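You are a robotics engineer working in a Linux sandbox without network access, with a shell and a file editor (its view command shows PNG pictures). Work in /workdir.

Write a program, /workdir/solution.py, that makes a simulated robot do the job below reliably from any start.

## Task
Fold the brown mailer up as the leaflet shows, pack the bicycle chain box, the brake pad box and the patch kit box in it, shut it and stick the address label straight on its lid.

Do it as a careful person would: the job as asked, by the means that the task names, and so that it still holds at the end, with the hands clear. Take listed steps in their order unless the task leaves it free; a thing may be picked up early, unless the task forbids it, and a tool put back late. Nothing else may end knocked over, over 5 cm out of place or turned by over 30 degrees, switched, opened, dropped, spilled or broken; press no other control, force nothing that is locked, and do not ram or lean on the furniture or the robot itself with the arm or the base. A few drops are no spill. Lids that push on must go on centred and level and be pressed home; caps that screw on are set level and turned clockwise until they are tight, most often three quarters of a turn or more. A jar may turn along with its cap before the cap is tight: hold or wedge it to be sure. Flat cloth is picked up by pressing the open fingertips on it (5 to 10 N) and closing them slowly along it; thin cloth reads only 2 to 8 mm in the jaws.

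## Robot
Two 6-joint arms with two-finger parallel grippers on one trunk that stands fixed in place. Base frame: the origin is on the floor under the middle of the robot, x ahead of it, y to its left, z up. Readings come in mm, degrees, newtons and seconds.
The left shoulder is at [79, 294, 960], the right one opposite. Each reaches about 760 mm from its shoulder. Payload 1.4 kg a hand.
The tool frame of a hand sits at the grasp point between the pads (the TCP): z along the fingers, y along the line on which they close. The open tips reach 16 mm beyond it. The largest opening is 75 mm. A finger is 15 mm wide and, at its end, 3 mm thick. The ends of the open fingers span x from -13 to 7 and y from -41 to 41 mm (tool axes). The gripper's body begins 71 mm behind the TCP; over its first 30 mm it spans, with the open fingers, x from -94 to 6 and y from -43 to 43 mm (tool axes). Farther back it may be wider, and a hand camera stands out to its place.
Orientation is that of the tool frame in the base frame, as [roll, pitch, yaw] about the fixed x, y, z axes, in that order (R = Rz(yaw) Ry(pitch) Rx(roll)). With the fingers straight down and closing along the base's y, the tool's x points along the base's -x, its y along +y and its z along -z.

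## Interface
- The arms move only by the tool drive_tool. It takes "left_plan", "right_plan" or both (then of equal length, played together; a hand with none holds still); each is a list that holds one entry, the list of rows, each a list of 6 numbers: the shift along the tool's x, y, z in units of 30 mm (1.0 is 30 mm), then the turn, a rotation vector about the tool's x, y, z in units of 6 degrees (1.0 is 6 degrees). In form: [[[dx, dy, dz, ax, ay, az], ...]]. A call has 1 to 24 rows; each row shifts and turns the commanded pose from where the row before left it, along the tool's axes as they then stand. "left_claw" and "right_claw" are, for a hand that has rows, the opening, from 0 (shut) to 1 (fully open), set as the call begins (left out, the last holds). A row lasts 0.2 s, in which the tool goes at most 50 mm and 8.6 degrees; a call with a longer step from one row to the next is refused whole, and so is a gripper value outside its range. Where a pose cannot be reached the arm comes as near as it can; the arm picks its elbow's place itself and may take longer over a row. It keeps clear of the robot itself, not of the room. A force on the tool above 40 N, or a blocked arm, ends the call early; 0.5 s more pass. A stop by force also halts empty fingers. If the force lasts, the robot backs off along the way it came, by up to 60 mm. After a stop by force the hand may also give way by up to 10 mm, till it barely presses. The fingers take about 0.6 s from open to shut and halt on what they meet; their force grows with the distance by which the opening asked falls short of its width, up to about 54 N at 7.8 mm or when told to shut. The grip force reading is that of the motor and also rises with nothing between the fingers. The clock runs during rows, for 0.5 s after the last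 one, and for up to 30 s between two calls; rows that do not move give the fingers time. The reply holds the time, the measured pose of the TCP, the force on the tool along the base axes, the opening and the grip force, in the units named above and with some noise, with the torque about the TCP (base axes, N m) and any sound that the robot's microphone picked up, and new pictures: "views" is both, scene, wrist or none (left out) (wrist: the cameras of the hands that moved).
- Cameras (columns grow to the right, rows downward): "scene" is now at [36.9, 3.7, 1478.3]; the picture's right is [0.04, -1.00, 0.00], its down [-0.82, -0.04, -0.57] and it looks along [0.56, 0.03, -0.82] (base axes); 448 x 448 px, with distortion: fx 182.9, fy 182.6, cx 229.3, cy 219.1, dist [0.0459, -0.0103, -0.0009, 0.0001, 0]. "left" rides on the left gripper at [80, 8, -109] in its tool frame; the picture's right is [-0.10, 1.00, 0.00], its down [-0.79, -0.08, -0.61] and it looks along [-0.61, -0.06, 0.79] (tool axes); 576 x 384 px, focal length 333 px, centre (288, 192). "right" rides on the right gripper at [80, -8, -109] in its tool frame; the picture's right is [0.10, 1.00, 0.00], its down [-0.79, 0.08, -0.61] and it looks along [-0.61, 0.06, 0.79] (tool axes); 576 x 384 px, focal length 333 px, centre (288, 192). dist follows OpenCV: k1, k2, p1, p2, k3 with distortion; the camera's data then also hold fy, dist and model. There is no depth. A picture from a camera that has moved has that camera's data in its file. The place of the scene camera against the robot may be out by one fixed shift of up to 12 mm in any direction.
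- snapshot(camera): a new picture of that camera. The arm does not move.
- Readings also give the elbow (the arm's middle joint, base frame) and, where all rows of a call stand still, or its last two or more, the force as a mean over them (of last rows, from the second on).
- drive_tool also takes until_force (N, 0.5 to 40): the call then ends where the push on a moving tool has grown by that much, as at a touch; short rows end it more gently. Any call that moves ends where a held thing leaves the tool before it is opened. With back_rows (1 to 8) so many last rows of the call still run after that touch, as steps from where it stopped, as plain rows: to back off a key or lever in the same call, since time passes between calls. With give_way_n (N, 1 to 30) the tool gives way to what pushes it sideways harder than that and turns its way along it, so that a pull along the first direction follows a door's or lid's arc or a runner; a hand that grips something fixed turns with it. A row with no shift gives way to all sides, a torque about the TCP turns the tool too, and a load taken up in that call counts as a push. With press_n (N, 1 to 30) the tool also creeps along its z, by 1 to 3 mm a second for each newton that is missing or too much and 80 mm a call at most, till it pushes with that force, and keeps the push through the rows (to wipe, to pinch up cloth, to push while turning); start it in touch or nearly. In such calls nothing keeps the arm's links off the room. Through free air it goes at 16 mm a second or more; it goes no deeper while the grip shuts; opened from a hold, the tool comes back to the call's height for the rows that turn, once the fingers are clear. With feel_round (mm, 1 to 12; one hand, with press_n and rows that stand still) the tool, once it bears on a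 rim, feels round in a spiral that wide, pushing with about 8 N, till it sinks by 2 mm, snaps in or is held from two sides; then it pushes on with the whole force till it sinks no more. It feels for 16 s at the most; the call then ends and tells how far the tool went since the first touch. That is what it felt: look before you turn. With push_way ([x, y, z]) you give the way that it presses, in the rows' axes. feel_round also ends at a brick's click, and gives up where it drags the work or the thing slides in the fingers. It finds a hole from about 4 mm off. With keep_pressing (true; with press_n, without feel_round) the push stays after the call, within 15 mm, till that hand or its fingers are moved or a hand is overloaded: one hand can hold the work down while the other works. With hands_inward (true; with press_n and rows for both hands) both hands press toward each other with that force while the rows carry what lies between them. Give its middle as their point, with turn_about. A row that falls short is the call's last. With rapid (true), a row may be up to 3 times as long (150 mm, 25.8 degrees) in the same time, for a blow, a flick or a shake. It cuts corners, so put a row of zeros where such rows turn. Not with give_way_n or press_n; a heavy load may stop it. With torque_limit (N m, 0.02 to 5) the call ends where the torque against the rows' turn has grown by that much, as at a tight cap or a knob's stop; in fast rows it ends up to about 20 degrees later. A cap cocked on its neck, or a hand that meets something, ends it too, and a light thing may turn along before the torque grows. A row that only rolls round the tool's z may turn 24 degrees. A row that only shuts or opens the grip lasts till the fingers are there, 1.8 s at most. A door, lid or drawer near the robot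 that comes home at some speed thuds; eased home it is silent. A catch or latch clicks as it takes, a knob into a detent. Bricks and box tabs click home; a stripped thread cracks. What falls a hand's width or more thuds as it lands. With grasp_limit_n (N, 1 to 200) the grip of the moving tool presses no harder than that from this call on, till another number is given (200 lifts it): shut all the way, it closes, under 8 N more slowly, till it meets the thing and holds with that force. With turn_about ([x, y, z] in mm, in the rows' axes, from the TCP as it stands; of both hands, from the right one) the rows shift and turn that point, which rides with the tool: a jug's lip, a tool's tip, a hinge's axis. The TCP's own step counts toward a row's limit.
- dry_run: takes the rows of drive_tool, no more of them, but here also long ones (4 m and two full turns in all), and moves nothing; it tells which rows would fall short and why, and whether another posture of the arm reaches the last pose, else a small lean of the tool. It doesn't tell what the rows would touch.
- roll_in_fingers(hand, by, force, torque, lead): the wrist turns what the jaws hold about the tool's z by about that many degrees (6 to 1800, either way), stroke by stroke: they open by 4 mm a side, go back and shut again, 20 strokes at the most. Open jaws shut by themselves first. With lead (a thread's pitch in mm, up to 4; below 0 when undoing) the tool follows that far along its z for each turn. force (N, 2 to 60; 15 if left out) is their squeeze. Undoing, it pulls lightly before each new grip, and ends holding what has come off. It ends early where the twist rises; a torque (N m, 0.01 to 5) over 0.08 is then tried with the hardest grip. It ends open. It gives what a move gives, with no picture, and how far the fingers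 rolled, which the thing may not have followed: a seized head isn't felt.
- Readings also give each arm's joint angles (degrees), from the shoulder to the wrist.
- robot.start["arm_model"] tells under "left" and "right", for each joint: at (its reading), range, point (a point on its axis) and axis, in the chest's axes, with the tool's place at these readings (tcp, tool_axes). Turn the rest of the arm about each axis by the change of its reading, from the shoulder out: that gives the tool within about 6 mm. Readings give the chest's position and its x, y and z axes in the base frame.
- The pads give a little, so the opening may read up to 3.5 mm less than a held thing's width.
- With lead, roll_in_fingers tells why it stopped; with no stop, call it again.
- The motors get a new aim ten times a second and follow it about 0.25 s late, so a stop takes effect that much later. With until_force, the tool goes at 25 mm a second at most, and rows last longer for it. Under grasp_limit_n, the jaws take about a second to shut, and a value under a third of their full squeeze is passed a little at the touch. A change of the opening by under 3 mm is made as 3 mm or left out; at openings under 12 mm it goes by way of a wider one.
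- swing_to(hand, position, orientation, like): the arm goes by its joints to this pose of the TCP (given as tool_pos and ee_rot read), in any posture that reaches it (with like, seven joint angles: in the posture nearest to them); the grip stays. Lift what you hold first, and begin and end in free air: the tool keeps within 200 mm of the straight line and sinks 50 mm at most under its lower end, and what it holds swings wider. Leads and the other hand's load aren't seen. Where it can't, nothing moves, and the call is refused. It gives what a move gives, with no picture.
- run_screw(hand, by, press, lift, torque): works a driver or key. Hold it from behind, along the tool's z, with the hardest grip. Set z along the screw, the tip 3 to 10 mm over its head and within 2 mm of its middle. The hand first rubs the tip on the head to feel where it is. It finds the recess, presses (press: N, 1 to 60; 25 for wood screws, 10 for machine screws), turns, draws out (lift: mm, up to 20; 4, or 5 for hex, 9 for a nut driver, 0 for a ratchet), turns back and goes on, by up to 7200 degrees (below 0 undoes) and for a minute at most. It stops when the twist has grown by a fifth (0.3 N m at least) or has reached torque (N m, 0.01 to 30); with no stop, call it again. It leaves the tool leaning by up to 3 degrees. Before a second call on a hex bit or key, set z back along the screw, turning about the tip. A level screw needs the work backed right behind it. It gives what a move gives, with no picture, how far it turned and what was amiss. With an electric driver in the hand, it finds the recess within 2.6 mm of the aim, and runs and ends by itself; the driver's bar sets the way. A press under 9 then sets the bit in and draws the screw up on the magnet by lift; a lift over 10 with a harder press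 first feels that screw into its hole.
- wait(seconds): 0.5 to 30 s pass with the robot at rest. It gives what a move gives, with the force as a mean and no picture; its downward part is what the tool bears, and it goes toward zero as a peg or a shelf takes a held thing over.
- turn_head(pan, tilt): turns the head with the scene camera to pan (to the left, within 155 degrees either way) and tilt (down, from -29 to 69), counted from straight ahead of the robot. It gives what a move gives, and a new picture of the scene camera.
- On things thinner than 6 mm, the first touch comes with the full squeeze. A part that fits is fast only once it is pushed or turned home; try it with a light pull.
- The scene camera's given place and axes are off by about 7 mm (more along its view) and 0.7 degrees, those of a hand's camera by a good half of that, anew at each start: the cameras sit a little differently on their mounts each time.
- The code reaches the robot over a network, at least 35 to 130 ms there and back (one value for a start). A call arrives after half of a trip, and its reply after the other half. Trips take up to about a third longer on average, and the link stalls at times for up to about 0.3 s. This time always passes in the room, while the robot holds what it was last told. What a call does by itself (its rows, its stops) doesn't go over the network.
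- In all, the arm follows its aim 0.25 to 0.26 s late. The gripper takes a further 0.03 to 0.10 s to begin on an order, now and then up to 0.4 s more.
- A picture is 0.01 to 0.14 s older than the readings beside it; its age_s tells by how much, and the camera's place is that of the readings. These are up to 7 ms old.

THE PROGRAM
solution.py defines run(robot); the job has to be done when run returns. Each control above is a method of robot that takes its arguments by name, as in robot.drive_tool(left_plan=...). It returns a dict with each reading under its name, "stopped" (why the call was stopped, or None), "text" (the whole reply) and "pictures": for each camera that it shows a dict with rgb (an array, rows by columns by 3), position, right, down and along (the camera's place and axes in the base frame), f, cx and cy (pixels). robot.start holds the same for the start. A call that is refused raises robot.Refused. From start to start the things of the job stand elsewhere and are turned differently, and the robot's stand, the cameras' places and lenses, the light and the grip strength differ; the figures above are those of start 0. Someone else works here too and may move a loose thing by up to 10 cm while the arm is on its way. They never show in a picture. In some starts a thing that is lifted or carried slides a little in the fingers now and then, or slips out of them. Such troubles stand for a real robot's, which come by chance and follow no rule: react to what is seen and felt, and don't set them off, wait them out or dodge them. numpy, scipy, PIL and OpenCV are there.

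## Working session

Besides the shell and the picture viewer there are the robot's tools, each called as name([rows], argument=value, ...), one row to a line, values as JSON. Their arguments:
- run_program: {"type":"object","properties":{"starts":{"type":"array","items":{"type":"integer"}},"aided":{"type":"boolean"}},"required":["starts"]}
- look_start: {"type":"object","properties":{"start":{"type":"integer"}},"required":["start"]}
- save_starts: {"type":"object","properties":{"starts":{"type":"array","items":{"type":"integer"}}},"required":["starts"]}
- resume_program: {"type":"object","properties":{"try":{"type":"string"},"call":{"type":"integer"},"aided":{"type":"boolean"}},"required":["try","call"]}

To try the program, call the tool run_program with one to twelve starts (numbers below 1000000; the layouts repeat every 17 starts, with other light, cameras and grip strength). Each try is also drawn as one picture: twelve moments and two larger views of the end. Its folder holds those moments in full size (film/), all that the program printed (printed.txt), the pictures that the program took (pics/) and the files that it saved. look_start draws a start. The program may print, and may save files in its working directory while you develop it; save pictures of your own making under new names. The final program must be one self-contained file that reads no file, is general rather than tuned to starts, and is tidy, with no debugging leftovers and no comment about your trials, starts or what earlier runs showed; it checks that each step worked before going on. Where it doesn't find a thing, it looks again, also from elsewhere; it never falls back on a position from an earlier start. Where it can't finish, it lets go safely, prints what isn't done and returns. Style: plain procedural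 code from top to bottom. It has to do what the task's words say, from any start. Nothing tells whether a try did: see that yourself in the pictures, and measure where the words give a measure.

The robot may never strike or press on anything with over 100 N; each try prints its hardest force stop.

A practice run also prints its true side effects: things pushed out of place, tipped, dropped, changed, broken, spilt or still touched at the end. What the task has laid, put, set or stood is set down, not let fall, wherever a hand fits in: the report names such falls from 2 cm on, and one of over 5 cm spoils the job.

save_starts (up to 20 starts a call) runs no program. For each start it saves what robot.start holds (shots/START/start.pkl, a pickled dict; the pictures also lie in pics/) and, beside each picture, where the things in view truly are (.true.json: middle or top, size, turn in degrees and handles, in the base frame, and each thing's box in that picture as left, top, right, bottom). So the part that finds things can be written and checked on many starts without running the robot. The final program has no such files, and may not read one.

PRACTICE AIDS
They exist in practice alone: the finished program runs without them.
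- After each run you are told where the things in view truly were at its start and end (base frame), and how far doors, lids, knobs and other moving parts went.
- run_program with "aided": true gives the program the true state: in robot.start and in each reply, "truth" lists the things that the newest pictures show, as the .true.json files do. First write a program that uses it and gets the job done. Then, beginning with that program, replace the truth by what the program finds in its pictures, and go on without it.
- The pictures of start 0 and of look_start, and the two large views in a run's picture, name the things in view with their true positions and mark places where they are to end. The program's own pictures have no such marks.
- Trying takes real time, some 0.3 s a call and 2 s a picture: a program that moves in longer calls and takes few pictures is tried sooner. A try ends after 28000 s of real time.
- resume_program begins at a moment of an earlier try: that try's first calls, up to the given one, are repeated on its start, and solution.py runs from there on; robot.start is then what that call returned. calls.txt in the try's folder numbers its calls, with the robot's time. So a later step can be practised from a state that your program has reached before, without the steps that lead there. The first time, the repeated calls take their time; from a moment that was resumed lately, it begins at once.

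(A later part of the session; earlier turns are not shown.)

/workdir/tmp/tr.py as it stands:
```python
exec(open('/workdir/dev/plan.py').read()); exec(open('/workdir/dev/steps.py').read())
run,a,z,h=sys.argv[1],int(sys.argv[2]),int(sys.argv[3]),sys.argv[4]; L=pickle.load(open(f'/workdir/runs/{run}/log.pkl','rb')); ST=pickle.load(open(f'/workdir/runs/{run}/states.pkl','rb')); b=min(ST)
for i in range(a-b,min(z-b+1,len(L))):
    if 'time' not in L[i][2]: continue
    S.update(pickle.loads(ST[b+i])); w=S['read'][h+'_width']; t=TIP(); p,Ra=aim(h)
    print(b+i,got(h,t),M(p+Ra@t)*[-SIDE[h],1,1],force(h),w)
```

```bash
cd /workdir; cat final/i_label.py final/h_lid.py; cat dev/hooks.py dev/f2.py dev/f3.py mk.sh seg.sh o.sh
```

```text
#: The label. Its near edge lies between the jaws, and it may hang down from them
LID_TOP = 55.5
def at_label(place, height, pitch, ahead=0.):
    """The jaws above and below the near edge of a label that lies at this place, the fingers pitched down."""
    flat = rot_z(place[2]); fingers = flat@[0, cos(pitch), -sin(pitch)]; R = np.array([flat[:, 0], cross(fingers, flat[:, 0]), fingers]).T
    return with_tip(np.array([place[0], place[1], height])+(ahead-17)*flat[:, 1], R)
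def label_goal(): return np.array([*spot('right', (20, 1.5, 0))[:2], S['place'][2]])
def take_label():
    """Pinches the label where it juts from its dispenser and rocks it until it comes off. Returns the fingers' pitch."""
    hand = 'right'; place = look_at(hand, 'label'); blocks = room_blocks()+mailer_blocks()
    def room(pitch): return min(min(reach(hand, pose), distance_to(blocks, *beads(hand, pose, 34))/2) for pose in (at_label(place, LABEL_HEIGHT, pitch, ahead) for ahead in (0, -35)))
    pitch = max((28, 34, 40, 46, 52), key=lambda pitch: min(room(pitch), 6)); ready = at_label(place, LABEL_HEIGHT, pitch, -35); pose = at_label(place, LABEL_HEIGHT, pitch); LOG('pitch', pitch, room(pitch))
    travel(hand, moved(ready, 25*Z), 36); go(hand, ready); settle(hand, ready); LOG('@ready', hand); go(hand, moved(pose, sag(hand)), step=10, rest=1); settle(hand, pose)
    grip(hand, 0, 6, grasp_limit_n=20); LOG('@pinched', hand); tip = tip_of(hand); R = pose_of(hand)[1]; axis = unit(cross(Z, R[:, 0]))
    for a in (10, -10, 14, -14, 18, -18, 22, -22):
        rolled = turn(axis*a)@R; go(hand, pushing(hand, with_tip(tip, rolled), 3*Z), step=5, twist=4, rest=2, claw=0, grasp_limit_n=200)
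        short = turn_of(rolled@pose_of(hand)[1].T)@axis*np.sign(a); LOG('@rock', hand, a, short, tip_of(hand)-tip)
        if short < 2: break
    go(hand, with_tip(tip+25*Z, R), with_tip(tip+60*Z, R), step=10); LOG('@taken', hand)
    return pitch
def see_label(pivot, hangs):
    """Measures the label over the lid with the left camera, trying these angles by which it may hang down from the pivot.

    Returns the share of its outline found, the place that it would have if it were level, and the angle."""
    sight('left'); view = view_of(shoot('left')); fits = []
    def contrast(inner, outer): return ((sample(view['shade'], inner)-sample(view['shade'], outer))/.5+(sample(view['brown'], outer)-sample(view['brown'], inner))/.2).clip(-1, 1)
    for hang in hangs:
        T = turn(way('right', X)*hang); level = dict(view, R=T@view['R'], eye=pivot+T@(view['eye']-pivot))
        place, share = fit_block(level, label_goal(), LABEL_SIZE, pivot[2], contrast); place[2] = S['place'][2]+wrap(place[2]-S['place'][2], 180); fits.append((share, *place, hang))
    fits = np.array(fits); weights = np.exp((fits[:, 0]-fits[:, 0].max())/.02); mean = weights@fits/weights.sum(); LOG('label', fits[:, 0].max(), mean[1:4]-label_goal(), mean[4])
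    return fits[:, 0].max(), mean[1:4], mean[4]
def square_label(pitch):
    """Holds the label over its place on the lid and turns it until it is straight. Returns the angle by which it hangs."""
    hand = 'right'; pose = at_label(label_goal(), TABLE+LID_TOP+38, pitch); travel(hand, moved(pose, 20*Z))
    for _ in range(4):
        go(hand, moved(pose, sag(hand)), step=10, rest=1); settle(hand, pose); share, seen, hang = see_label(tip_of(hand), np.arange(-20, 46, 5)); goal = label_goal()
        require(share > .45, 'the label is not between the fingers')
        if abs(goal[2]-seen[2]) < 1 and norm((goal-seen)[:2]) < 3: break
        p, R = pose_of(hand); T = rot_z(goal[2]-seen[2]); pose = (goal*[1, 1, 0]+T@(p-seen*[1, 1, 0]), T@R)
    return hang
def lay_label(hang):
    """Lowers the label, far edge first. The left hand presses it on while the right one slips out from under it."""
    hand = 'right'; aim = aim_of(hand); onward = way(hand, Y); floor = TABLE+LID_TOP-tip_of(hand)[2]-.4*sag(hand)[2]
    go(hand, *[moved(aim, 47*(1-cos(a))*onward+(floor+47*sin(a))*Z) for a in np.linspace(max(hang, 7), 7, 4)], step=4, rest=1); LOG('@laid', hand)
    press('left', np.array([-12, 15, LID_TOP]), leaning('left', 60, 35, 0), 12); relax(hand); grip(hand, 8, 3); pose = moved(pose_of(hand), 2*Z)
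    track(hand, *[moved(pose, -back*onward) for back in (8, 16, 24, 30)], step=4, rest=1, limit=6); LOG('@slipped', hand)
    go(hand, moved(aim_of(hand), 50*Z)); park(hand); release('left', 30)
def smooth_label(place):
    """Strokes the label down from its middle outward while the left hand holds the lid."""
    hand = 'right'; R = leaning(hand, 0, 30, 0); middle = np.array([place[0], place[1], TABLE+LID_TOP])
    def on_label(x, y, z=0.): return with_tip(middle+rot_z(place[2])@[x+3, y, z], R)
    press('left', np.array([55, 0, LID_TOP]), leaning('left', 0, 35, 0), 14); travel(hand, on_label(0, 0, 30), 0); go(hand, on_label(0, 0, 12)); settle(hand, on_label(0, 0, 12))
    for lines in ((0, -12, -24), (12, 24)):
        corners = [np.array([0, lines[0], 0])]+[np.array([x*(-1)**i, y, 0]) for i, y in enumerate(lines) for x in (-39, 39)]; path = [on_label(*corners[0]), pushing(hand, on_label(*corners[0]), -5*Z)]
        for a, b in zip(corners, corners[1:]): path += [pushing(hand, on_label(*point), rot_z(place[2])@(2*unit(b-a))-5*Z) for point in (a, b)]
        go(hand, *path, path[-1], on_label(*corners[-1]), on_label(*corners[-1]+14*Z), step=7); LOG('@smoothed', hand); go(hand, on_label(0, 12, 14))
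    park(hand); release('left', 30)
def watch_lid(): travel('left', viewpoint('left', spot('right', (20, 0, 80)), 75, 15, 0, 260), 0)
def label_on_lid():
    """The place of the label on the lid, or None."""
    watch_lid(); share, place, _ = see_label(spot('right', LID_TOP*Z), [0])
    return place if share > .5 else None
def stick_label():
    place = label_on_lid()
    if place is None:
        park('left'); pitch = take_label(); park('right'); watch_lid(); lay_label(square_label(min(pitch, 36))); place = label_on_lid()
    require(place is not None, 'the label is not on the lid')
    smooth_label(place); place = label_on_lid(); park('left')
    require(place is not None, 'the label did not stay on the lid')
    S['labelled'] = True; S['askew'] = abs(place[2]-S['place'][2])
#: The lid: its wings, its tuck flap, and shutting it. Leans are counted from upright toward the front
WING_LEANS = [(0, 0, 55, 9), (60, 0, 55, 7), (100, -20, 52, 15), (135, -32, 45, 32), (165, -40, 32, 48)]
SHUTTING = ((38, 64, 9, 38), (43, 80, 13, 37), (48, 95, 18, 36), (53, 107, 24, 34), (57, 114, 28, 33), (62, 113, 30, 31), (67, 108, 30, 27))
def leant(a): return np.array([0, -sin(a), cos(a)])
def lid_lean(): return S['angles']['back']+S['angles']['lid']-90
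def lid_crease(): return CREASES['back']+54.8*rising('back', S['angles']['back'])
def fold_wing(hand):
    def behind(a):
        lean = lid_lean(); inward = leant(lean+90); outside = sin(a)*X-cos(a)*inward; R = lean_from(WING_LEANS, hand, a)
        return put(hand, lid_crease()+77*X+43.7*leant(lean)+36*(cos(a)*X+sin(a)*inward)+(4*cos(a)-.8)*inward+1.5*outside, R, nose(hand, R, -outside))
    bring_to(S['stages']['work'], 25, 7); hold_wall(OTHER[hand]); first = min(S['angles'][hand+' wing']-30, 30)
    travel(hand, backed(behind(first), 50), 0); sight(hand); go(hand, behind(first), step=12); settle(hand, behind(first))
    for a in np.arange(160, first+20, -15)[::-1]:
        track(hand, behind(a), step=6, limit=10); arrive(hand, behind(a), 4, 2, limit=10)
    arrive(hand, behind(160), 2); LOG('@wing', hand); pause(2)
    ease(hand, *[behind(a) for a in (135, 110, 85)], step=10); go(hand, behind(65), backed(behind(65), 55))
    expect({hand+' wing': 92}); park(hand); leave_wall(OTHER[hand]); look()
def bend_tuck():
    """Pinches the tuck flap near its crease and bends it forward."""
    hand = 'right'; most = 86; rest = S['angles']['tuck']
    def pinching(a):
        along = leant(lid_lean()+a)
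        return put(hand, lid_crease()+28*X+95*leant(lid_lean())+9*along, facing(hand, -along-X, X))
    bring_to(S['stages']['work'], 14, 5); hold_wall('left'); travel(hand, backed(pinching(rest), 70), 50); sight(hand); settle(hand, backed(pinching(rest), 70))
    go(hand, pinching(rest), step=12); settle(hand, pinching(rest)); grip(hand, 0, 5, grasp_limit_n=25)
    track(hand, *[pinching(a) for a in np.linspace(rest, most, 8)[1:]], twist=6, limit=6); arrive(hand, pinching(most), 2, 2, limit=6); LOG('@tuck', hand); pause(2)
    ease(hand, pinching(most-15), pinching(.56*most), twist=6, rest=1); relax(hand); grip(hand, 30, 3); withdraw(hand, 65)
    expect({'tuck': 48}); park(hand); leave_wall('left'); look()
def hold_top(hand):
    """Presses on the top of a side wall, clear of the closing lid."""
    R = side_hand(hand, 24, 20); tip = finger(hand, R, 2.6, X)+6*X
    def above(z): return put(hand, (85, -8, z), R, tip)
    travel(hand, above(80), 0); sight(hand); go(hand, above(64), rest=1); settle(hand, above(63))
    go(hand, pushing(hand, moved(above(58), sag(hand)*[1, 1, 0]), -3*Z, tip), step=3, rest=2)
    go(hand, pushing(hand, pose_of(hand), -18*Z, tip), step=6, rest=2); S['held'][hand] = moved(above(60), way(hand, 2*X)); LOG('@on top', hand, tip)
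def behind_lid(hand, lean, below, slant, width):
    """The rear fingertip on the lid, this far below the tuck's crease. Returns the pose and the opening."""
    R = facing(hand, -cos(38)*leant(slant)-sin(38)*X, X); point = lid_crease()+12*X+(95-below)*leant(lean)+3.2*leant(lean-90)
    return put(hand, point, R, finger(hand, R, width, leant(slant-90))+5*X), width
def astride(hand, lean, tuck, below, along):
    """The same with the front fingertip on the tuck flap, which it bends to the angle tuck."""
    span = along*leant(lean+tuck)+3.2*leant(lean+tuck-90)+below*leant(lean)-3.2*leant(lean-90)
    return behind_lid(hand, lean, below, atan(-span[2], -span[1]), norm(span)-3.4)
def shut_lid():
    """Lowers the lid with one finger while the other steers the tuck flap in behind the front wall."""
    bring_to(S['stages']['work'], 25, 7); hand = 'right'; first = lid_lean()-8; hold_top('left'); pose, width = behind_lid(hand, first, 12, -10, 75)
    travel(hand, moved(pose, way(hand, (35, 0, 42))), 75); sight(hand); pose, width = behind_lid(hand, first, 12, -10, 75); go(hand, pose, step=12); settle(hand, pose)
    stages = [behind_lid(hand, lean, 11-lean/10, -12-lean/5, 75) for lean in (2, 12, 22, 32) if lean > first]+[behind_lid(hand, 34, 8, -18, 46)]
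    stages += [astride(hand, *stage) for stage in SHUTTING]+[behind_lid(hand, lean, below, 16, 71) for lean, below in ((72, 28), (80, 24), (88, 22))]
    for goal, opening in stages:
        count = int(abs(opening-width)/9)+1
        for share in np.arange(1, count+1)/count: track(hand, between(pose, goal, share), claw=width+(opening-width)*share, step=7, limit=9)
        arrive(hand, goal, 2.5, 2, limit=9); pose, width = goal, opening; LOG('@shut', hand)
    go(hand, pushing(hand, behind_lid(hand, 90, 22, 16, 71)[0], -7*Z), step=5, rest=4); go(hand, pose, moved(pose, 10*Z), step=4, rest=2); go(hand, moved(pose, 70*Z), step=8)
    expect({'lid': 90, 'tuck': 90}); park(hand); release('left'); park('left'); look()
import pickle, traceback, time, sys
np.set_printoptions(precision=1, suppress=True, linewidth=250)
D = dict(out=None, known={}, truth={}, calls=0, states={}, shots=[], base=0)
KEY = {'front': 'fw', 'back': 'bw', 'lid': 'l', 'tuck': 'tf'}
for _h in HANDS: KEY.update({_h+' '+n: _h[0]+k for n, k in (('front ear', 'fe'), ('back ear', 'be'), ('wing', 'lw'), ('outer', 'ow'), ('top', 'wt'), ('inner', 'iw'))})
def fmt(v):
    if isinstance(v, (float, np.floating)): return '%.2f' % v if abs(v) < 1 else '%.1f' % v
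    if isinstance(v, list): return '['+' '.join(map(fmt, v))+']'
    return ' '.join(str(v).split())
def true_place(name='brown mailer'):
    t = D['truth'].get(name); return None if t is None else np.array([*t['centre'][:2], t['yaw']])
def true_angles(): return ' '.join('%s%s%d' % (k, '=' if k in D['fresh'] else '~', round(D['known'][k])) for k in KEY.values() if abs(D['known'].get(k, 0)) > 3)
def LOG(tag, *a):
    extra = ''
    if tag == 'route' and a[2] > 5 or tag in ('mount', 'things'): return
    if tag == 'errors': a = (a[0], a[1][:6], a[2][:6])
    if tag == 'route': a = (a[0], [int(i) for i in a[1]], a[2])
    if tag in ('look', 'sight', 'found') and D['known']:
        off = {k: S['angles'][n]-D['known'][k] for n, k in KEY.items() if k in D['fresh']}; e = S['place']-true_place(); e[2] = wrap(e[2])
        extra = 'at %s err %s %s' % (S['place'].round(), e, ' '.join('%s%+d' % (k, v) for k, v in off.items() if abs(v) > 4))+(' | '+true_angles() if tag == 'look' else '')
        if S['angles']['floor'] > 1: extra += ' tilt %.0f' % S['angles']['floor']
    elif tag == 'look' : extra = 'at %s ' % S['place'].round()+' '.join('%s=%d' % (k, S['angles'][n]) for n, k in KEY.items() if abs(S['angles'][n]) > 3)
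    if tag == 'look at' and D['known'] and a[1] is not None:
        t = true_place('address label' if a[0] == 'label' else a[0])
        if t is not None: e = a[1]-t; e[2] = wrap(e[2], 180); extra = 'err %s' % e
    if tag.startswith('@'):
        hand = a[0]; a = (hand[0], got(hand, *[x for x in a[1:2] if isinstance(x, np.ndarray)]).round(), (-np.array(S['read'][hand+'_wrist_force'])@axes_for(hand)).round(), 'w%.0f' % width_of(hand))+tuple(x for x in a[1:] if not isinstance(x, np.ndarray))
        if D['known'] and not tag.startswith('@@'):
            old = dict(D['known']); S['robot'].snapshot(camera=hand); t = D['truth']['brown mailer']
            extra = ' '.join('%s=%d' % (k, round(v)) for k, v in D['known'].items() if abs(v-old.get(k, 0)) > 1.5)+' B%s t%d' % ((true_place()-S['place']+D.get('gauge', 0)).round().astype(int), t['tilt'])
    if tag == 'look' and D['known']: D['gauge'] = S['place']-true_place()
    print(D['base']+D['calls'], tag, *map(fmt, a), extra, file=D['out'], flush=True)
    if D.get('strict'):
        if tag == 'TROUBLE' or tag == 'STEP' and a[0] == D.get('step') and a[0][:4] not in ('movi', 'pack'): raise KeyError('strict')
        if tag == 'STEP': D['step'] = a[0]
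class Recorder:
    def __init__(s, robot): s.r = robot; s.start = robot.start; s.Refused = robot.Refused
    def __getattr__(s, n):
        def g(**k):
            D['states'][D['base']+D['calls']] = keep = pickle.dumps({k: v for k, v in S.items() if k != 'robot'})
            r = getattr(s.r, n)(**k); D['calls'] += 1; T = r.get('truth')
            if n == 'dry_run': return r
            if n == 'snapshot':
                if T:
                    now = {''.join(w[0] for w in t['name'].split()[2:]): t['now'] for t in T if 'now' in t and t['name'].startswith('brown')}
                    D['fresh'] = set(now) | D.get('fresh', set()); D['known'].update(now); D['truth'].update({t['name']: t for t in T})
                pic = dict(r['pictures'][k['camera']]); pic['rgb'] = cv2.imencode('.webp', pic['rgb'], [cv2.IMWRITE_WEBP_QUALITY, 101])[1]
                D['shots'].append(dict(call=D['base']+D['calls'], camera=k['camera'], pic=pic, known=dict(D['known']), truth=T, by=[f.name for f in traceback.extract_stack()[-5:-1]]))
            else:
                if not {'travel', 'park'} & {f.name for f in traceback.extract_stack()}: D['fresh'] = set()
                for l in r['text'].split('\n'):
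                    if any(w in l for w in ('short', 'click', 'thud', 'topped', 'sound')): print(D['base']+D['calls'], '!!', l[-90:], file=D['out'], flush=True)
            return r
        return g
def again(robot, run, call):
    S.update(pickle.loads(pickle.load(open('/workdir/runs/%s/states.pkl' % run, 'rb'))[call])); S['robot'] = robot; D['base'] = call
    if 'time' in robot.start: S['read'] = robot.start
job = globals().get('run')
def run(robot):
    D['out'] = open('out.txt', 'w'); t0 = time.time(); c0 = time.process_time()
    try: globals().get('main', job)(Recorder(robot))
    except Exception: print('CRASH', [(f.name, f.lineno) for f in traceback.extract_tb(sys.exc_info()[2])[-5:]], repr(sys.exc_info()[1])[:200], file=D['out'])
    finally:
        D['states'][D['base']+D['calls']] = pickle.dumps({k: v for k, v in S.items() if k != 'robot'})
        print('END calls', D['calls'], 'sim', S['read']['time'], 'real %d cpu %d' % (time.time()-t0, time.process_time()-c0), file=D['out'], flush=True)
        pickle.dump(D['states'], open('states.pkl', 'wb')); pickle.dump(D['shots'], open('shots.pkl', 'wb'))
def resume(robot, points):
    best = None
    for run, call in points:
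        st = pickle.loads(pickle.load(open('/workdir/runs/%s/states.pkl' % run, 'rb'))[call]); d = norm(np.array(st['read']['right_tool_pos'])-robot.start['right_tool_pos'])+norm(np.array(st['read']['left_tool_pos'])-robot.start['left_tool_pos'])+abs(st['read']['time']-robot.start['time']) if 'right_tool_pos' in robot.start else abs(st['read']['time']-robot.start.get('time', 0))
        if best is None or d < best[0]: best = (d, run, call)
    again(robot, *best[1:]); print('RESUMED', best, file=D['out'], flush=True)
def once(name, first):
    real = globals()[name]
    def patched(*a): globals()[name] = real; return first(*a)
    globals()[name] = patched
def TAB(tag, hand, cams=None):
    fresh = set()
    for c in cams or (hand,):
        D['fresh'] = set(); S['robot'].snapshot(camera=c); fresh |= D['fresh']
    k = D['known']; h = hand[0]; ow, wt, iw = [k.get(h+n, 0) for n in ('ow', 'wt', 'iw')]
    x = 88.4+55.2*cos(ow)+6.7*cos(ow+wt)+56.05*cos(ow+wt+iw); z = 55.2*sin(ow)+6.7*sin(ow+wt)+56.05*sin(ow+wt+iw)
    print(D['base']+D['calls'], tag, got(hand).round(), (-np.array(S['read'][hand+'_wrist_force'])@axes_for(hand)).round(), 'w%.1f g%.0f' % (width_of(hand), S['read'][hand+'_gripper_force']), '%.1f %.1f %.1f tab %.2f %.2f' % (ow, wt, iw, x, z), ' '.join('%s=%.1f' % (n, k[n]) for n in ('fw', 'bw') if n in fresh), '' if {h+'ow', h+'wt', h+'iw'} <= fresh else 'stale', 'CLICK' if S['clicks'] > D.get('clicks', 0) else '', file=D['out'], flush=True)
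def main(robot):
    D['strict']=0; D['tries']=3; prepare(robot); work()
def main(robot):
    resume(robot, [('084_start0',367),('084_start7',407),('084_start15',373)]); S['locked']=[]; D['tries']=2
    once('roll_in', lock_side); work('sticking')
cd /workdir; cat final/[a-z]_*.py "$@" dev/hooks.py > solution.py; python3 -m py_compile solution.py
# sh seg.sh RUN first last [grep -v]
echo "== $1"; awk -v a=$2 -v b=$3 '$1+0>=a && $1+0<=b' /workdir/runs/$1/out.txt | grep -Ev "${4:-@@catch|sight|route|TROUBLE}" | sed -E 's/\. / /g; s/\.\]/]/g; s/ +/ /g; s/\[ /[/g; s/ ?\(the readings.*//; s/; the commanded.*//' | cut -c1-${W:-170}
# sh o.sh [grep -v]: out.txt of the newest run(s)
n=$(ls runs | tail -1 | cut -c1-3); for d in runs/${n}_*; do echo "== $d"; grep -Ev "${1:-@@catch|route|sight [a-z]* (0\.[6-9]|1)}" $d/out.txt | sed -E 's/\. / /g; s/\.\]/]/g; s/ +/ /g; s/\[ /[/g; s/ ?\(the readings.*//; s/; the commanded.*//' | cut -c1-${W:-180}; done
```

```bash
cd /workdir; cat final/d_looking.py final/g_boxes.py
```

```text
#: Looking. One Kalman filter holds the errors of both hands and of the scene camera, and the mailer's place
PARTS = {'left': slice(0, 15), 'right': slice(15, 30), 'scene': slice(30, 36)}
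PLACE = slice(36, 39)
HAND_DOUBT = [.6, .8, .8, 2.5, 2.5, 2.5, .4, .4, .4, 5, 5, 6, 5, 4, 3]
WALL_STATES = [(outer, top, inner) for outer in (0, 15, 30, 45, 60, 75) for top, inner in ((0, 0), (25, 5), (54, 6), (60, 35), (65, 70))]+[(90, 83, 97)]
def begin(robot):
    S.update(robot=robot, read=robot.start, clicks=0, things={}, packed=[], locked=set(), astray=set(), labelled=False, held={}, carried={}, place=None, table=np.array([250., -450, 500]), angles=dict.fromkeys(NAMES, 0.))
    S['error'] = {name: np.zeros(part.stop-part.start) for name, part in PARTS.items()}
    S['doubt'] = np.diag(np.square(HAND_DOUBT*2+[.7, .7, .7, 8, 8, 10]+[50, 50, 20.]))
    S['command'] = {hand: read_pose(hand) for hand in HANDS}
    S['load'] = {hand: np.zeros((0, 3)) for hand in HANDS}
def camera_pose(shot, error):
    """The true axes and place of the camera that took a shot, given its errors."""
    if shot['camera'] == 'scene': return np.array([shot['right'], shot['down'], shot['along']]).T@turn(error[:3]), shot['position']+error[3:]
    p, R = truly(shot['camera'], shot['arms'][shot['camera']][0], error); eye, axes = CAMERA_MOUNT[shot['camera']]
    return R@axes@turn(error[6:9]), p+R@(eye+error[9:12])
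def shoot(camera):
    picture = S['robot'].snapshot(camera=camera)['pictures'][camera]
    return dict(picture, camera=camera, arms={hand: (read_pose(hand), width_of(hand)) for hand in HANDS})
def view_of(shot):
    parts = [part for hand, (pose, width) in shot['arms'].items() for part in arm_parts(hand, truly(hand, pose), width)]
    return make_view(shot, *camera_pose(shot, S['error'][shot['camera']]), parts)
def observe(views, place, angles, place_doubt, angle_doubt, spans=(9, 6, 4, 3), least=.6):
    """Fits the mailer, starting from place and angles, and takes a good fit into the filter. Returns the share found and the samples."""
    doubt = S['doubt'].copy(); jump = place-S['place']; jump[2] = wrap(jump[2])
    doubt[PLACE, PLACE] += np.diag(np.square(place_doubt)+(norm(jump[:2]) > 8)*jump**2)
    slopes = np.zeros((20+6*len(views), 39)); slopes[:3, PLACE] = np.eye(3); noise = [1e-3]*3+[max(angle_doubt[name], .01) for name in NAMES]
    for i, view in enumerate(views):
        error = S['error'][view['camera']]; noise += [.02]*3+[.1]*3 if view['camera'] == 'scene' else [.3]*3+[.8]*3
        for j, e in enumerate(np.eye(len(error))):
            R, eye = camera_pose(view, error+.05*e); slopes[20+6*i:26+6*i, PARTS[view['camera']].start+j] = np.r_[turn_of(view['R'].T@R), eye-view['eye']]/.05
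    prior = slopes@doubt@slopes.T+np.diag(np.square(noise)); rest = np.r_[[angles[name] for name in NAMES], np.zeros(6*len(views))]; mean = np.r_[place-jump, rest]
    x, covariance, share, count = fit_mailer(views, np.r_[place, rest], mean, prior, spans)
    if share >= least:
        gain = doubt@slopes.T@np.linalg.inv(prior); change = gain@(x-mean); S['doubt'] = doubt+gain@(covariance-prior)@gain.T
        S['place'] = np.array([x[0], x[1], wrap(x[2]+90)-90]); S['angles'] = dict(zip(NAMES, x[3:20]))
        for name, part in PARTS.items(): S['error'][name] = S['error'][name]+change[part]
    return share, count
def loose_creases():
    """The creases that no locked side wall holds fast."""
    fast = [hand+' '+part for hand in S['locked'] for part in ('outer', 'top', 'inner', 'front ear', 'back ear')]
    return [name for name in NAMES if name not in fast]
def doubts(fold, tilt=0.): return {**dict.fromkeys(NAMES, 0.), **dict.fromkeys(loose_creases(), fold), 'floor': tilt}
def scene_view(): return view_of(shoot('scene'))
def find_mailer():
    """Searches the whole table for the mailer with the scene camera, the hands out of the way."""
    for aside in (0, 1, 2):
        for hand in HANDS:
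            if aside: travel(hand, moved(PARK[hand], np.array([-20*aside, 25*aside*SIDE[hand], 50*aside])))
            else: park(hand)
        view = scene_view(); S['table'] = table_edges(view); front, right, left = S['table']
        trials = [(x, y, yaw) for x in np.arange(front+60, front+330, 45) for y in np.arange(right+200, left-150, 45) for yaw in range(-260, 90, 20)]
        scores = np.array([likeness([view], trial, S['angles']) for trial in trials])
        places = [search_place([view], trials[i], S['angles'], (16, 8, 4, 2)) for i in np.argsort(-scores)[:8]]
        S['place'] = max(places, key=lambda place: likeness([view], place, S['angles']))
        share = observe([view], S['place'], S['angles'], (40, 40, 20), doubts(.5), least=.35)[0]; LOG('found', S['place'], S['table'], share)
        if share >= .35: return
    require(False, 'the mailer was not found')
def viewpoint(hand, target, yaw, pitch, roll, distance):
    """A pose whose camera sees the target beside the fingers. The hand leans and turns more where it needs the room."""
    options = []; blocks = fixed_blocks(); other = other_arm(hand)
    for aside in (0, 15, 30, 45):
        for more in (0, 5, 10, 15, 20, 25, 30, -5, -10, -15, -20):
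            R = rot_z(-SIDE[hand]*(yaw+aside))@rot_y(-pitch-more)@rot_x(SIDE[hand]*roll)@DOWN
            p = target-R@(unit([-.42, 0, .9])*distance+CAMERA_MOUNT[hand][0]); pose = (np.array([p[0], p[1], max(p[2], target[2]+60)]), R); arm = beads(hand, pose, 75)
            options.append((min(reach(hand, pose), distance_to(blocks, *arm)/5, gap_between(arm, other)/4), pose))
            if options[-1][0] >= 6: return pose
    return max(options, key=lambda option: option[0])[1]
def fit_camera_mount(hand, shots):
    """Finds where a camera sits on its hand from where it sees the fingertips."""
    tips = [(shot, find_tips(shot, hand, shot['arms'][hand][1])) for shot in shots]; tips = [(shot, found) for shot, found in tips if found is not None]; eye, R = CAMERA_MOUNT[hand]
    def misses(x):
        seen = [project(dict(shot, R=R@turn(x[:3]), eye=eye+x[3:]), tip_corners(shot['arms'][hand][1]))-found for shot, found in tips]
        return np.r_[np.ravel(seen)/.8, x/HAND_DOUBT[6:12]]
    fit = least_squares(misses, np.zeros(6), loss='soft_l1'); part = slice(PARTS[hand].start+6, PARTS[hand].start+12)
    S['error'][hand][6:12] = fit.x; S['doubt'][part, part] = np.linalg.inv(fit.jac.T@fit.jac); LOG('mount', hand, [int(shot['arms'][hand][1]) for shot, found in tips], fit.x, abs(fit.fun).max())
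def calibrate():
    """Learns each arm's errors from pictures of the flat blank in varied postures."""
    shots = []
    for hand in HANDS:
        for yaw, pitch, roll, distance, claw in ((0, 5, 0, 350, 75), (75, 5, 0, 330, 0), (10, 15, -30, 330, 75), (45, 25, 15, 320, 0), (0, 35, 0, 260, 75), (0, 20, -42, 250, 0), (90, 35, 10, 270, 40)):
            travel(hand, viewpoint(hand, spot(hand, (0, 15, 0)), yaw, pitch, roll, distance)); grip(hand, claw, 3); shots.append(shoot(hand))
        park(hand); fit_camera_mount(hand, [shot for shot in shots if shot['camera'] == hand])
    doubt = S['doubt'].copy(); first = S['place']; shots.append(shoot('scene'))
    for _ in range(2):
        S['doubt'] = doubt.copy(); S['place'] = first; good = []
        for shot in shots:
            view = view_of(shot)
            for steps in ((), (8, 4, 2), (32, 16, 8, 4, 2)):
                place = search_place([view], S['place'], S['angles'], steps)
                if observe([view], place, dict.fromkeys(NAMES, 0.), (.1, .1, .05), doubts(.3), (20, 14, 9, 6, 4, 3), .72)[0] >= .72:
                    good.append(shot['camera'])
                    break
    S['table'] = table_edges(view_of(shots[-1])); LOG('table', S['table']); LOG('errors', len(good), *S['error'].values(), S['place'])
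    require(min(good.count(hand) for hand in HANDS) >= 3, 'the cameras could not be calibrated on the blank')
def begun(name):
    """Whether the job has got far enough for this crease to have been folded."""
    hand, _, part = name.partition(' ')
    if part.endswith('ear'): return not blank()
    if part in ('outer', 'top', 'inner'): return not open_ears(hand)
    return name in ('floor', 'front', 'back') or len(S['packed']) == len(BOXES)
def read_mailer(views, changed):
    """Searches place and fold angles in the views, starting from what was seen last and from the changes that are expected."""
    expected = {**S['angles'], **changed}; starts = []
    names = [name for name in loose_creases() if (name in changed or not S['held']) and (name != 'floor' or expected['floor'] > 1)]
    for angles in (expected, S['angles']):
        place = search_place(views, S['place'], angles, (2,) if S['held'] else (32, 16, 8, 4, 2)); starts.append((likeness(views, place, angles), place, angles))
    _, place, angles = max(starts, key=lambda start: start[0])
    for hand in HANDS:
        if hand+' outer' in names and begun(hand+' outer'):
            trials = [angles]+[{**angles, hand+' outer': outer, hand+' top': top, hand+' inner': inner} for outer, top, inner in WALL_STATES]
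            angles = max(trials, key=lambda trial: likeness(views, place, trial)+3*(trial is angles))
    for offsets, among in ((np.arange(-120, 121, 12), list(filter(begun, names))), (np.array([-16, -8, -4, 4, 8, 16]), names)):
        angles = search_angles(views, place, angles, expected, among, offsets); place = search_place(views, place, angles, (1,) if S['held'] else (4, 2, 1))
    return observe(views, place, angles, (10, 10, 5), {**doubts(6., 6.*('floor' in names)), 'lid': 3})[0]
def overlook(hand, yaw):
    """A view of the whole mailer or, while the other hand holds it, of this hand's half."""
    if OTHER[hand] in S['held']: return viewpoint(hand, spot(hand, (100, -5, 20)), yaw, 24, 0, 300)
    return viewpoint(hand, spot(hand, (0, 15, 40)), yaw, 12, 0, 340)
def look(expected=None, hands=HANDS):
    """Measures the mailer with the cameras of these hands; expected names the fold angles that should have changed."""
    for attempt in range(3):
        before = S['angles']; S['angles'] = {**before, **(expected or {})}; shots = []
        for hand in hands:
            for yaw in (50,) if len(hands) == 2 else (75, 10):
                travel(hand, overlook(hand, yaw-15*attempt), 0); shots.append(shoot(hand))
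            park(hand)
        S['angles'] = before; aimed = S['place']; share = read_mailer([view_of(shot) for shot in shots], expected or {}); LOG('look', share)
        if share >= .6 and norm((S['place']-aimed)[:2]) < 60: return
        if share >= .6: expected = None
        elif len(hands) == 2: find_mailer()
    require(False, 'the mailer could not be measured')
def sight(hand, shift=1.):
    """Checks from close by that the mailer lies within about shift of where it was seen, and refines where the hand is against it."""
    view = view_of(shoot(hand)); poses = panel_poses(S['place'], S['angles']); inside = view['card'][silhouette(view, poses) > 0]
    share, count = observe([view], S['place'], S['angles'], (shift, shift, shift/2), doubts(2., 2.*(S['angles']['floor'] > 1)), (int(10+2*shift), 9, 6, 4, 3), .65); LOG('sight', hand, share, count)
    require(share > .3 or count < 40 or (inside < 0).mean() < .15, 'the mailer is not where it was seen')
def table_grid(z, round_place=None):
    front, right, left = S['table']
    if round_place is None: return grid(np.arange(front-10, front+470, 4.), np.arange(right, left-10, 4.), z)
    return grid(*[round_place[i]+np.arange(-150, 151, 4.) for i in (0, 1)], z)
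def spot_thing(name, view, round_place=None):
    if name == 'label': return spot_label(view, LABEL_SIZE, table_grid(LABEL_HEIGHT, round_place))
    return spot_box(view, *BOXES[name], table_grid(TABLE+15, round_place))
def nearer_hand(place): return 'left' if place[1] > 40 else 'right'
def keep_thing(name, place): S['things'][name] = np.array([place[0], place[1], wrap(place[2]+90, 180)-90])
def find_things(names):
    """Finds the boxes or the label roughly, from more and more places until all are seen well."""
    park(*HANDS); best = dict.fromkeys(names, .33); sweeps = [(hand, (x, y*SIDE[hand], TABLE)) for x, y in ((400, 360), (540, 300), (340, 200), (560, 100), (520, 440)) for hand in HANDS]
    for hand, target in [('scene', None), ('left', None), ('right', None)]+sweeps:
        unsure = [name for name in names if best[name] < (.7 if name == 'label' else .58)]
        if not unsure: return
        if target: travel(hand, viewpoint(hand, np.array(target), 0, 5, 0, 380), 0)
        view = view_of(shoot(hand))
        for name in unsure:
            place, share = spot_thing(name, view)
            if share > best[name]: best[name] = share; keep_thing(name, place)
        if target: park(hand)
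        LOG('things', hand, list(best.values()))
    require(min(best.values()) > .33, 'not found: '+', '.join(name for name in names if best[name] <= .33))
def look_at(hand, name):
    """Measures a box or the label from close by."""
    for attempt, (yaw, distance) in enumerate(((0, 290), (25, 330), (0, 310), (-25, 330), (10, 350))):
        if attempt == 2: find_things([name])
        place = S['things'][name]; height = LABEL_HEIGHT if name == 'label' else TABLE+15; heading = -SIDE[hand]*atan(place[1]-300*SIDE[hand], place[0]-60)
        travel(hand, viewpoint(hand, np.array([*place[:2], height]), heading+yaw, 15 if name == 'label' else 0, 0, distance), 0)
        seen, share = spot_thing(name, view_of(shoot(hand)), place); LOG('look at', name, seen, share)
        if share > .4: keep_thing(name, seen)
        if share > (.75 if name == 'label' else .6) and norm((seen-place)[:2]) < 45: return S['things'][name]
    require(False, 'the '+name+' could not be measured')
#: The three boxes. Each has a place in the mailer, the hand's lean there, and the leans along the box with which it may be taken for that
STOWAGE = {'bicycle chain box': ((0, 12, 18), (90, 12, 15), (12, 6, 18)), 'brake pad box': ((-27, 4, 32), (0, 0, 40), (40, 44)), 'patch kit box': ((27, 4, 32), (0, 0, 40), (40, 44))}
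ANY_LEAN = (0, 10, 20, 30, 40)
def footprint(name, place): return block(place, BOXES[name][1])[1]+rectangle(BOXES[name][1], 5)[0]@rot_z(place[2]).T
def grasp_for(hand, name, place, leans, blocks):
    """The roomiest pose with the jaws across a box, and its lean; None if there is none."""
    width = BOXES[name][1][1]+24; best = (3, None)
    for lean in leans:
        for yaw in (place[2], place[2]+180):
            pose = with_tip(np.array([place[0], place[1], TABLE+9]), rot_z(yaw)@rot_y(-lean)@DOWN); room = min(reach(hand, pose), reach(hand, moved(pose, 50*Z)), 10)
            if room > best[0]: room = min(room, distance_to(blocks, *beads(hand, moved(pose, 6*Z), width))-3)-lean/100
            if room > best[0]: best = (room, (pose, lean))
    return best[1]
def holds(hand, name): return abs(width_of(hand)-BOXES[name][1][1]+1.5) < 4
def pick(hand, name, pose):
    length, width, height = BOXES[name][1]
    travel(hand, moved(pose, 45*Z), width+24); view = view_of(shoot(hand)); seen, share = fit_block(view, S['things'][name], BOXES[name][1], TABLE, box_contrast(view, BOXES[name][0]), True); LOG('look at', name, seen, share)
    require(share > .62, 'the '+name+' is not where it was seen')
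    pose = moved(pose, (seen-S['things'][name])*[1, 1, 0]); keep_thing(name, seen); go(hand, moved(pose, 25*Z)); settle(hand, moved(pose, 25*Z))
    go(hand, moved(pose, sag(hand)), step=10, rest=1); grip(hand, 0, 6, grasp_limit_n=14); LOG('picked', name, width_of(hand), pose_of(hand)[0]-pose[0])
    require(holds(hand, name), 'the '+name+' is not between the fingers')
    outline = footprint(name, S['things'].pop(name)); S['load'][hand] = (np.vstack([outline-Z*height/2, outline+Z*height/2])-pose[0])@pose[1]; S['carried'][hand] = name
    go(hand, moved(pose, 35*Z), step=12)
def open_hand(hand, claw):
    relax(hand); grip(hand, claw, 3); S['load'][hand] = np.zeros((0, 3)); S['carried'].pop(hand, None)
def set_down(hand, name, place, pose):
    travel(hand, moved(pose, 35*Z)); require(holds(hand, name), 'the '+name+' slipped out')
    go(hand, moved(pose, 18*Z)); settle(hand, moved(pose, 18*Z)); go(hand, moved(pose, sag(hand)*[1, 1, .5]-2*Z), step=8, rest=1)
    open_hand(hand, BOXES[name][1][1]+24); keep_thing(name, place); go(hand, moved(pose, 50*Z))
def put_away(hand):
    """Sets the box in the hand down on a free part of the table."""
    name = S['carried'][hand]; lean = math.degrees(math.acos(-pose_of(hand)[1][2, 2])); S['things'][name] = np.array([420, 300*SIDE[hand], 0.])
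    goal = free_place(hand, name, lean, [spot(hand, 0*Z)]); S['things'].pop(name)
    if goal: set_down(hand, name, *goal)
def pull(hand, name):
    """Draws a box that is too far to grasp toward the shoulder with a fingertip on its top."""
    place = S['things'][name]; toward = unit([80-place[0], 300*SIDE[hand]-place[1], 0]); top = np.array([*place[:2], TABLE+BOXES[name][1][2]])
    options = [with_tip(top, rot_z(atan(-toward[1], -toward[0]))@rot_y(-lean)@DOWN, TIP_EDGE) for lean in (28, 36, 44, 52)]; pose = max(options, key=lambda pose: min(6, reach(hand, moved(pose, 30*Z))))
    room = dispenser_blocks()+box_blocks(name)+mailer_blocks(); ways = [length*rot_z(aside)@toward for length in (90, 60, 35) for aside in (0, 25, -25, 50, -50)]
    shift = max(ways, key=lambda shift: min(12, distance_to(room, footprint(name, place+shift)-Z*8))); end = moved(pose, shift)
    travel(hand, moved(pose, 30*Z), 0); go(hand, moved(pose, 12*Z)); settle(hand, moved(pose, 12*Z))
    go(hand, pose, pushing(hand, pose, -6*Z), *[pushing(hand, moved(pose, shift*share), 3.5*unit(shift)-6*Z) for share in (.1, 1)], pushing(hand, end, -6*Z), end, moved(end, 50*Z), step=8)
    keep_thing(name, place+shift)
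def free_place(hand, name, lean, keep_out):
    """A free place to set a box down with this lean: if possible one from which it can be taken for packing."""
    front, right, left = S['table']; blocks = surroundings(name); now = S['things'][name]
    places = [np.array([x, y*SIDE[hand], yaw]) for x in np.arange(front+50, 680, 20) for y in np.arange(100, 520, 20) for yaw in (0, 30, -30, 60, -60, 90) if right+55 < y*SIDE[hand] < left-55]
    places.sort(key=lambda place: norm((place-now)[:2])+.5*abs(place[2]))
    def free(place):
        outline = footprint(name, place)
        return outline[:, 0].min() > front+8 and distance_to([block(place, BOXES[name][1])], keep_out) > 20 and distance_to(blocks[1:], outline-8*Z) > 22
    for leans in (STOWAGE[name][2], (lean,)):
        for place in filter(free, places):
            grasp = grasp_for(hand, name, place, (lean,), blocks)
            if grasp and grasp_for(hand, name, place, leans, fixed_blocks()+box_blocks(name)+S['open mailer']): return place, grasp[0]
    return None
def shift_box(hand, name, keep_out):
    """Moves a box to a better place, or at least nearer."""
    for leans in (ANY_LEAN[:2], ANY_LEAN[2:3], ANY_LEAN[3:]):
        grasp = grasp_for(hand, name, S['things'][name], leans, surroundings(name)); goal = grasp and free_place(hand, name, grasp[1], keep_out)
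        if goal:
            LOG('shift', name, S['things'][name], grasp[1], goal[0]); pick(hand, name, grasp[0]); set_down(hand, name, *goal)
            return
    LOG('pull', name, S['things'][name]); pull(hand, name)
def work_area():
    """Points on the parts of the table that the mailer and the fingertips pass over from now on."""
    stages = S['stages']; flat = blank(); lying = EDGE_POINT[abs(EDGE_POINT[:, 1]) < 110]
    places = [S['place'], stages['flat'], stages['stood'], stages['over'], stages['work']] if flat else [S['place'], stages['work']]
    fingers = grid(np.arange(-300, 301, 20.), np.arange(-90, 51, 20.), 0).reshape(-1, 3); patches = [(stages['work'], fingers)]+[(stages['flat'], grid([-180, -160, -140], [80, 100, 120], 0).reshape(-1, 3))]*flat
    for a, b in zip(places, places[1:]):
        change = np.array([*(b-a)[:2], wrap(b[2]-a[2])])
        patches += [(a+change*share, (EDGE_POINT if b is stages['flat'] else lying)[::3]) for share in np.linspace(0, 1, 2+int(abs(change[2])/10+norm(change[:2])/40))]
    return np.vstack([[*place[:2], TABLE+9]+points@rot_z(place[2]).T for place, points in patches])
def in_the_way(): return [name for name in BOXES if name in S['things'] and distance_to([block(S['things'][name], BOXES[name][1])], work_area()) < 2]
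def clear_away(name):
    hand = nearer_hand(S['things'][name]); look_at(hand, name)
    if name in in_the_way(): shift_box(hand, name, work_area())
    park(hand)
def overhang(hand, name):
    """Looks into the mailer. Returns how far a box juts over its walls, as a shift in the room; None if it is not there."""
    channel, size = BOXES[name]; top = CARD+size[2]+20*(STOWAGE[name][0][2] > 25); points = grid(np.arange(-130, 131, 2.), np.arange(-90, 91, 2.), top)
    travel(hand, viewpoint(hand, spot('right', STOWAGE[name][0]), 10, 0, 0, 300), 0); view = view_of(shoot(hand))
    coloured = sample(tint(view, channel)*view['open'], project(view, spot('right', 0*Z)+points@axes_for('right').T)) > .6
    points = points[cv2.erode(coloured.astype(np.uint8), np.ones((2, 2))) > 0]
    if (abs(points[:, :2]) < [80, 48]).all(1).sum() < 40: return None
    low, high = np.percentile(points, (1, 99), axis=0); LOG('extent', name, len(points), low[:2], high[:2]); inside = np.array([82, 51, 99])
    return way('right', (high-inside).clip(0)+(low+inside).clip(None, 0))
def stow(hand, name):
    """Lowers a box into the mailer. Where it comes to lean on a wall, it is taken again and moved off that wall."""
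    point, lean, _ = STOWAGE[name]; R = leaning(hand, *lean); back = 10 if point[2] < 25 else 6; width = BOXES[name][1][1]
    def above(forward, z): return put(hand, (-SIDE[hand]*point[0], point[1]+forward, z), R)
    def leave(): LOG('@down', hand); open_hand(hand, width+7); go(hand, backed(aim_of(hand), 25), above(-back-10, 100), step=12)
    travel(hand, above(-45, 105)); go(hand, above(-back, 82)); settle(hand, above(-back, 82)); offset = sag(hand)
    require(holds(hand, name), 'the '+name+' slipped out'); sight(hand)
    go(hand, moved(above(-back/2, (point[2]+82)/2), offset*[1, 1, .5]), moved(above(0, point[2]), offset*[1, 1, .3]), step=8, rest=1); leave()
    for _ in range(3):
        jut = overhang(hand, name)
        if jut is None or norm(jut) < 1: return jut is not None
        travel(hand, above(-back-10, 100), width+12); go(hand, above(-back, 82)); settle(hand, above(-back, 82)); pose = above(0, point[2]+9)
        go(hand, pose, step=8, rest=1); grip(hand, 0, 6, grasp_limit_n=10); go(hand, moved(pose, -jut-9*unit(jut)), step=5, rest=2); leave()
    return True
def pack(name):
    bring_to(S['stages']['work'], 25, 7)
    if name not in S['things']:
        if overhang('left', name) is not None: return S['packed'].append(name)
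        find_things([name])
    hand = nearer_hand(S['things'][name]); place = look_at(hand, name); grasp = grasp_for(hand, name, place, STOWAGE[name][2], surroundings(name))
    if grasp is None:
        shift_box(hand, name, [spot(hand, 0*Z)]); park(hand)
        return
    pick(hand, name, grasp[0])
    if stow(hand, name): S['packed'].append(name)
    park(hand); look()
```

```bash
cd /workdir; sh o.sh; ls runs | tail -22; cat tmp/ed.py; cat dev/tr.py
```

```text
== runs/098_start208
257 rest 81.8 
263 @a r [69 9 16] [-2 2 -2] w0 bw=79 rbe=116 B[1 -3 0] t0
265 @a r [54 20 16] [-2 3 -2] w0 bw=77 rbe=143 B[1 -3 0] t0
267 @ear r [55 23 16] [-1 2 -0] w0 rbe=145 B[1 -3 0] t0
270 @a r [102 13 29] [1 -0 0] w0 rbe=83 B[1 -3 0] t0
272 @end r [146 -4 65] [1 -2 -0] w0 B[1 -3 0] t0
281 look 0.82 at [399 77 -94] err [-0.1 1.1 0 ] fw-6 lfe+15 lbe+6 | fw=88 bw=77 lfe=-13 lbe=-4 rfe=-13 rbe=83
284 rest 75.5 
290 @a l [66 11 20] [-0 -1 0] w0 lbe=-6 bw=66 B[1 -2 0] t0
292 @a l [56 21 18] [-0 0 0] w0 B[1 -2 0] t0
294 @ear l [55 26 19] [-0 0 -1] w0 B[1 -2 0] t0
297 @a l [99 11 30] [-0 0 2] w0 B[1 -2 0] t0
299 @end l [145 -5 66] [1 -1 2] w0 B[1 -2 0] t0
308 look 0.87 at [400 79 -94] err [0.8 2.7 0.1] fw-8 lfe+5 lbe+11 llw+4 rfe+5 | fw=88 bw=66 lfe=-13 lbe=-6 rfe=-13 rbe=83
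END calls 54 sim 568.4 real 185 cpu 6
086_start2
086_start5
086_start9
087_start1
088_start204
088_start207
088_start208
088_start211
088_start214
088_start217
088_start219
088_start220
089_start211
090_start211
091_start211
092_start211
093_start211
094_start211
095_start211
096_start211
097_start208
098_start208
def rep(p,a,b,n=1):
    p='/workdir/final/'+[f for f in __import__('os').listdir('/workdir/final') if f.startswith(p) and f.endswith('.py')][0]; s=open(p).read(); assert s.count(a)>=1,('missing',a[:60]); assert n==0 or s.count(a)==n,('count',s.count(a),a[:60]); open(p,'w').write(s.replace(a,b))
def redef(p,name,new):
    import ast
    p='/workdir/final/'+[f for f in __import__('os').listdir('/workdir/final') if f.startswith(p) and f.endswith('.py')][0]; s=open(p).read(); L=s.split('\n')
    n=[n for n in ast.parse(s).body if getattr(n,'name',None)==name or isinstance(n,ast.Assign) and getattr(n.targets[0],'id',None)==name][0]
    L[n.lineno-1:n.end_lineno]=new.strip('\n').split('\n') if new.strip() else []; open(p,'w').write('\n'.join(L))
"""python3 dev/tr.py RUN first last"""
exec(open('/workdir/dev/off.py').read())
load(sys.argv[1])
for c in range(int(sys.argv[2]),int(sys.argv[3])+1):
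    if c not in D['St']: continue
    state(c); r=S['read']; t=''
    for h in HANDS:
        if norm(pose_of(h)[0]-PARK[h][0])>30:
            p=aim_of(h); t+=' %s %s aim %s F%s w%.0f'%(h[0].upper(),got(h).round().astype(int),((p[0]+p[1]@TIP-spot(h,0*Z))@axes_for(h)).round().astype(int),(-np.array(r[h+'_wrist_force'])@axes_for(h)).round().astype(int),r[h+'_width'])
    print(c,' '.join(t.split()),'gap %d'%gap_between(other_arm('left'),other_arm('right')), 't%.0f'%r['time'])
```

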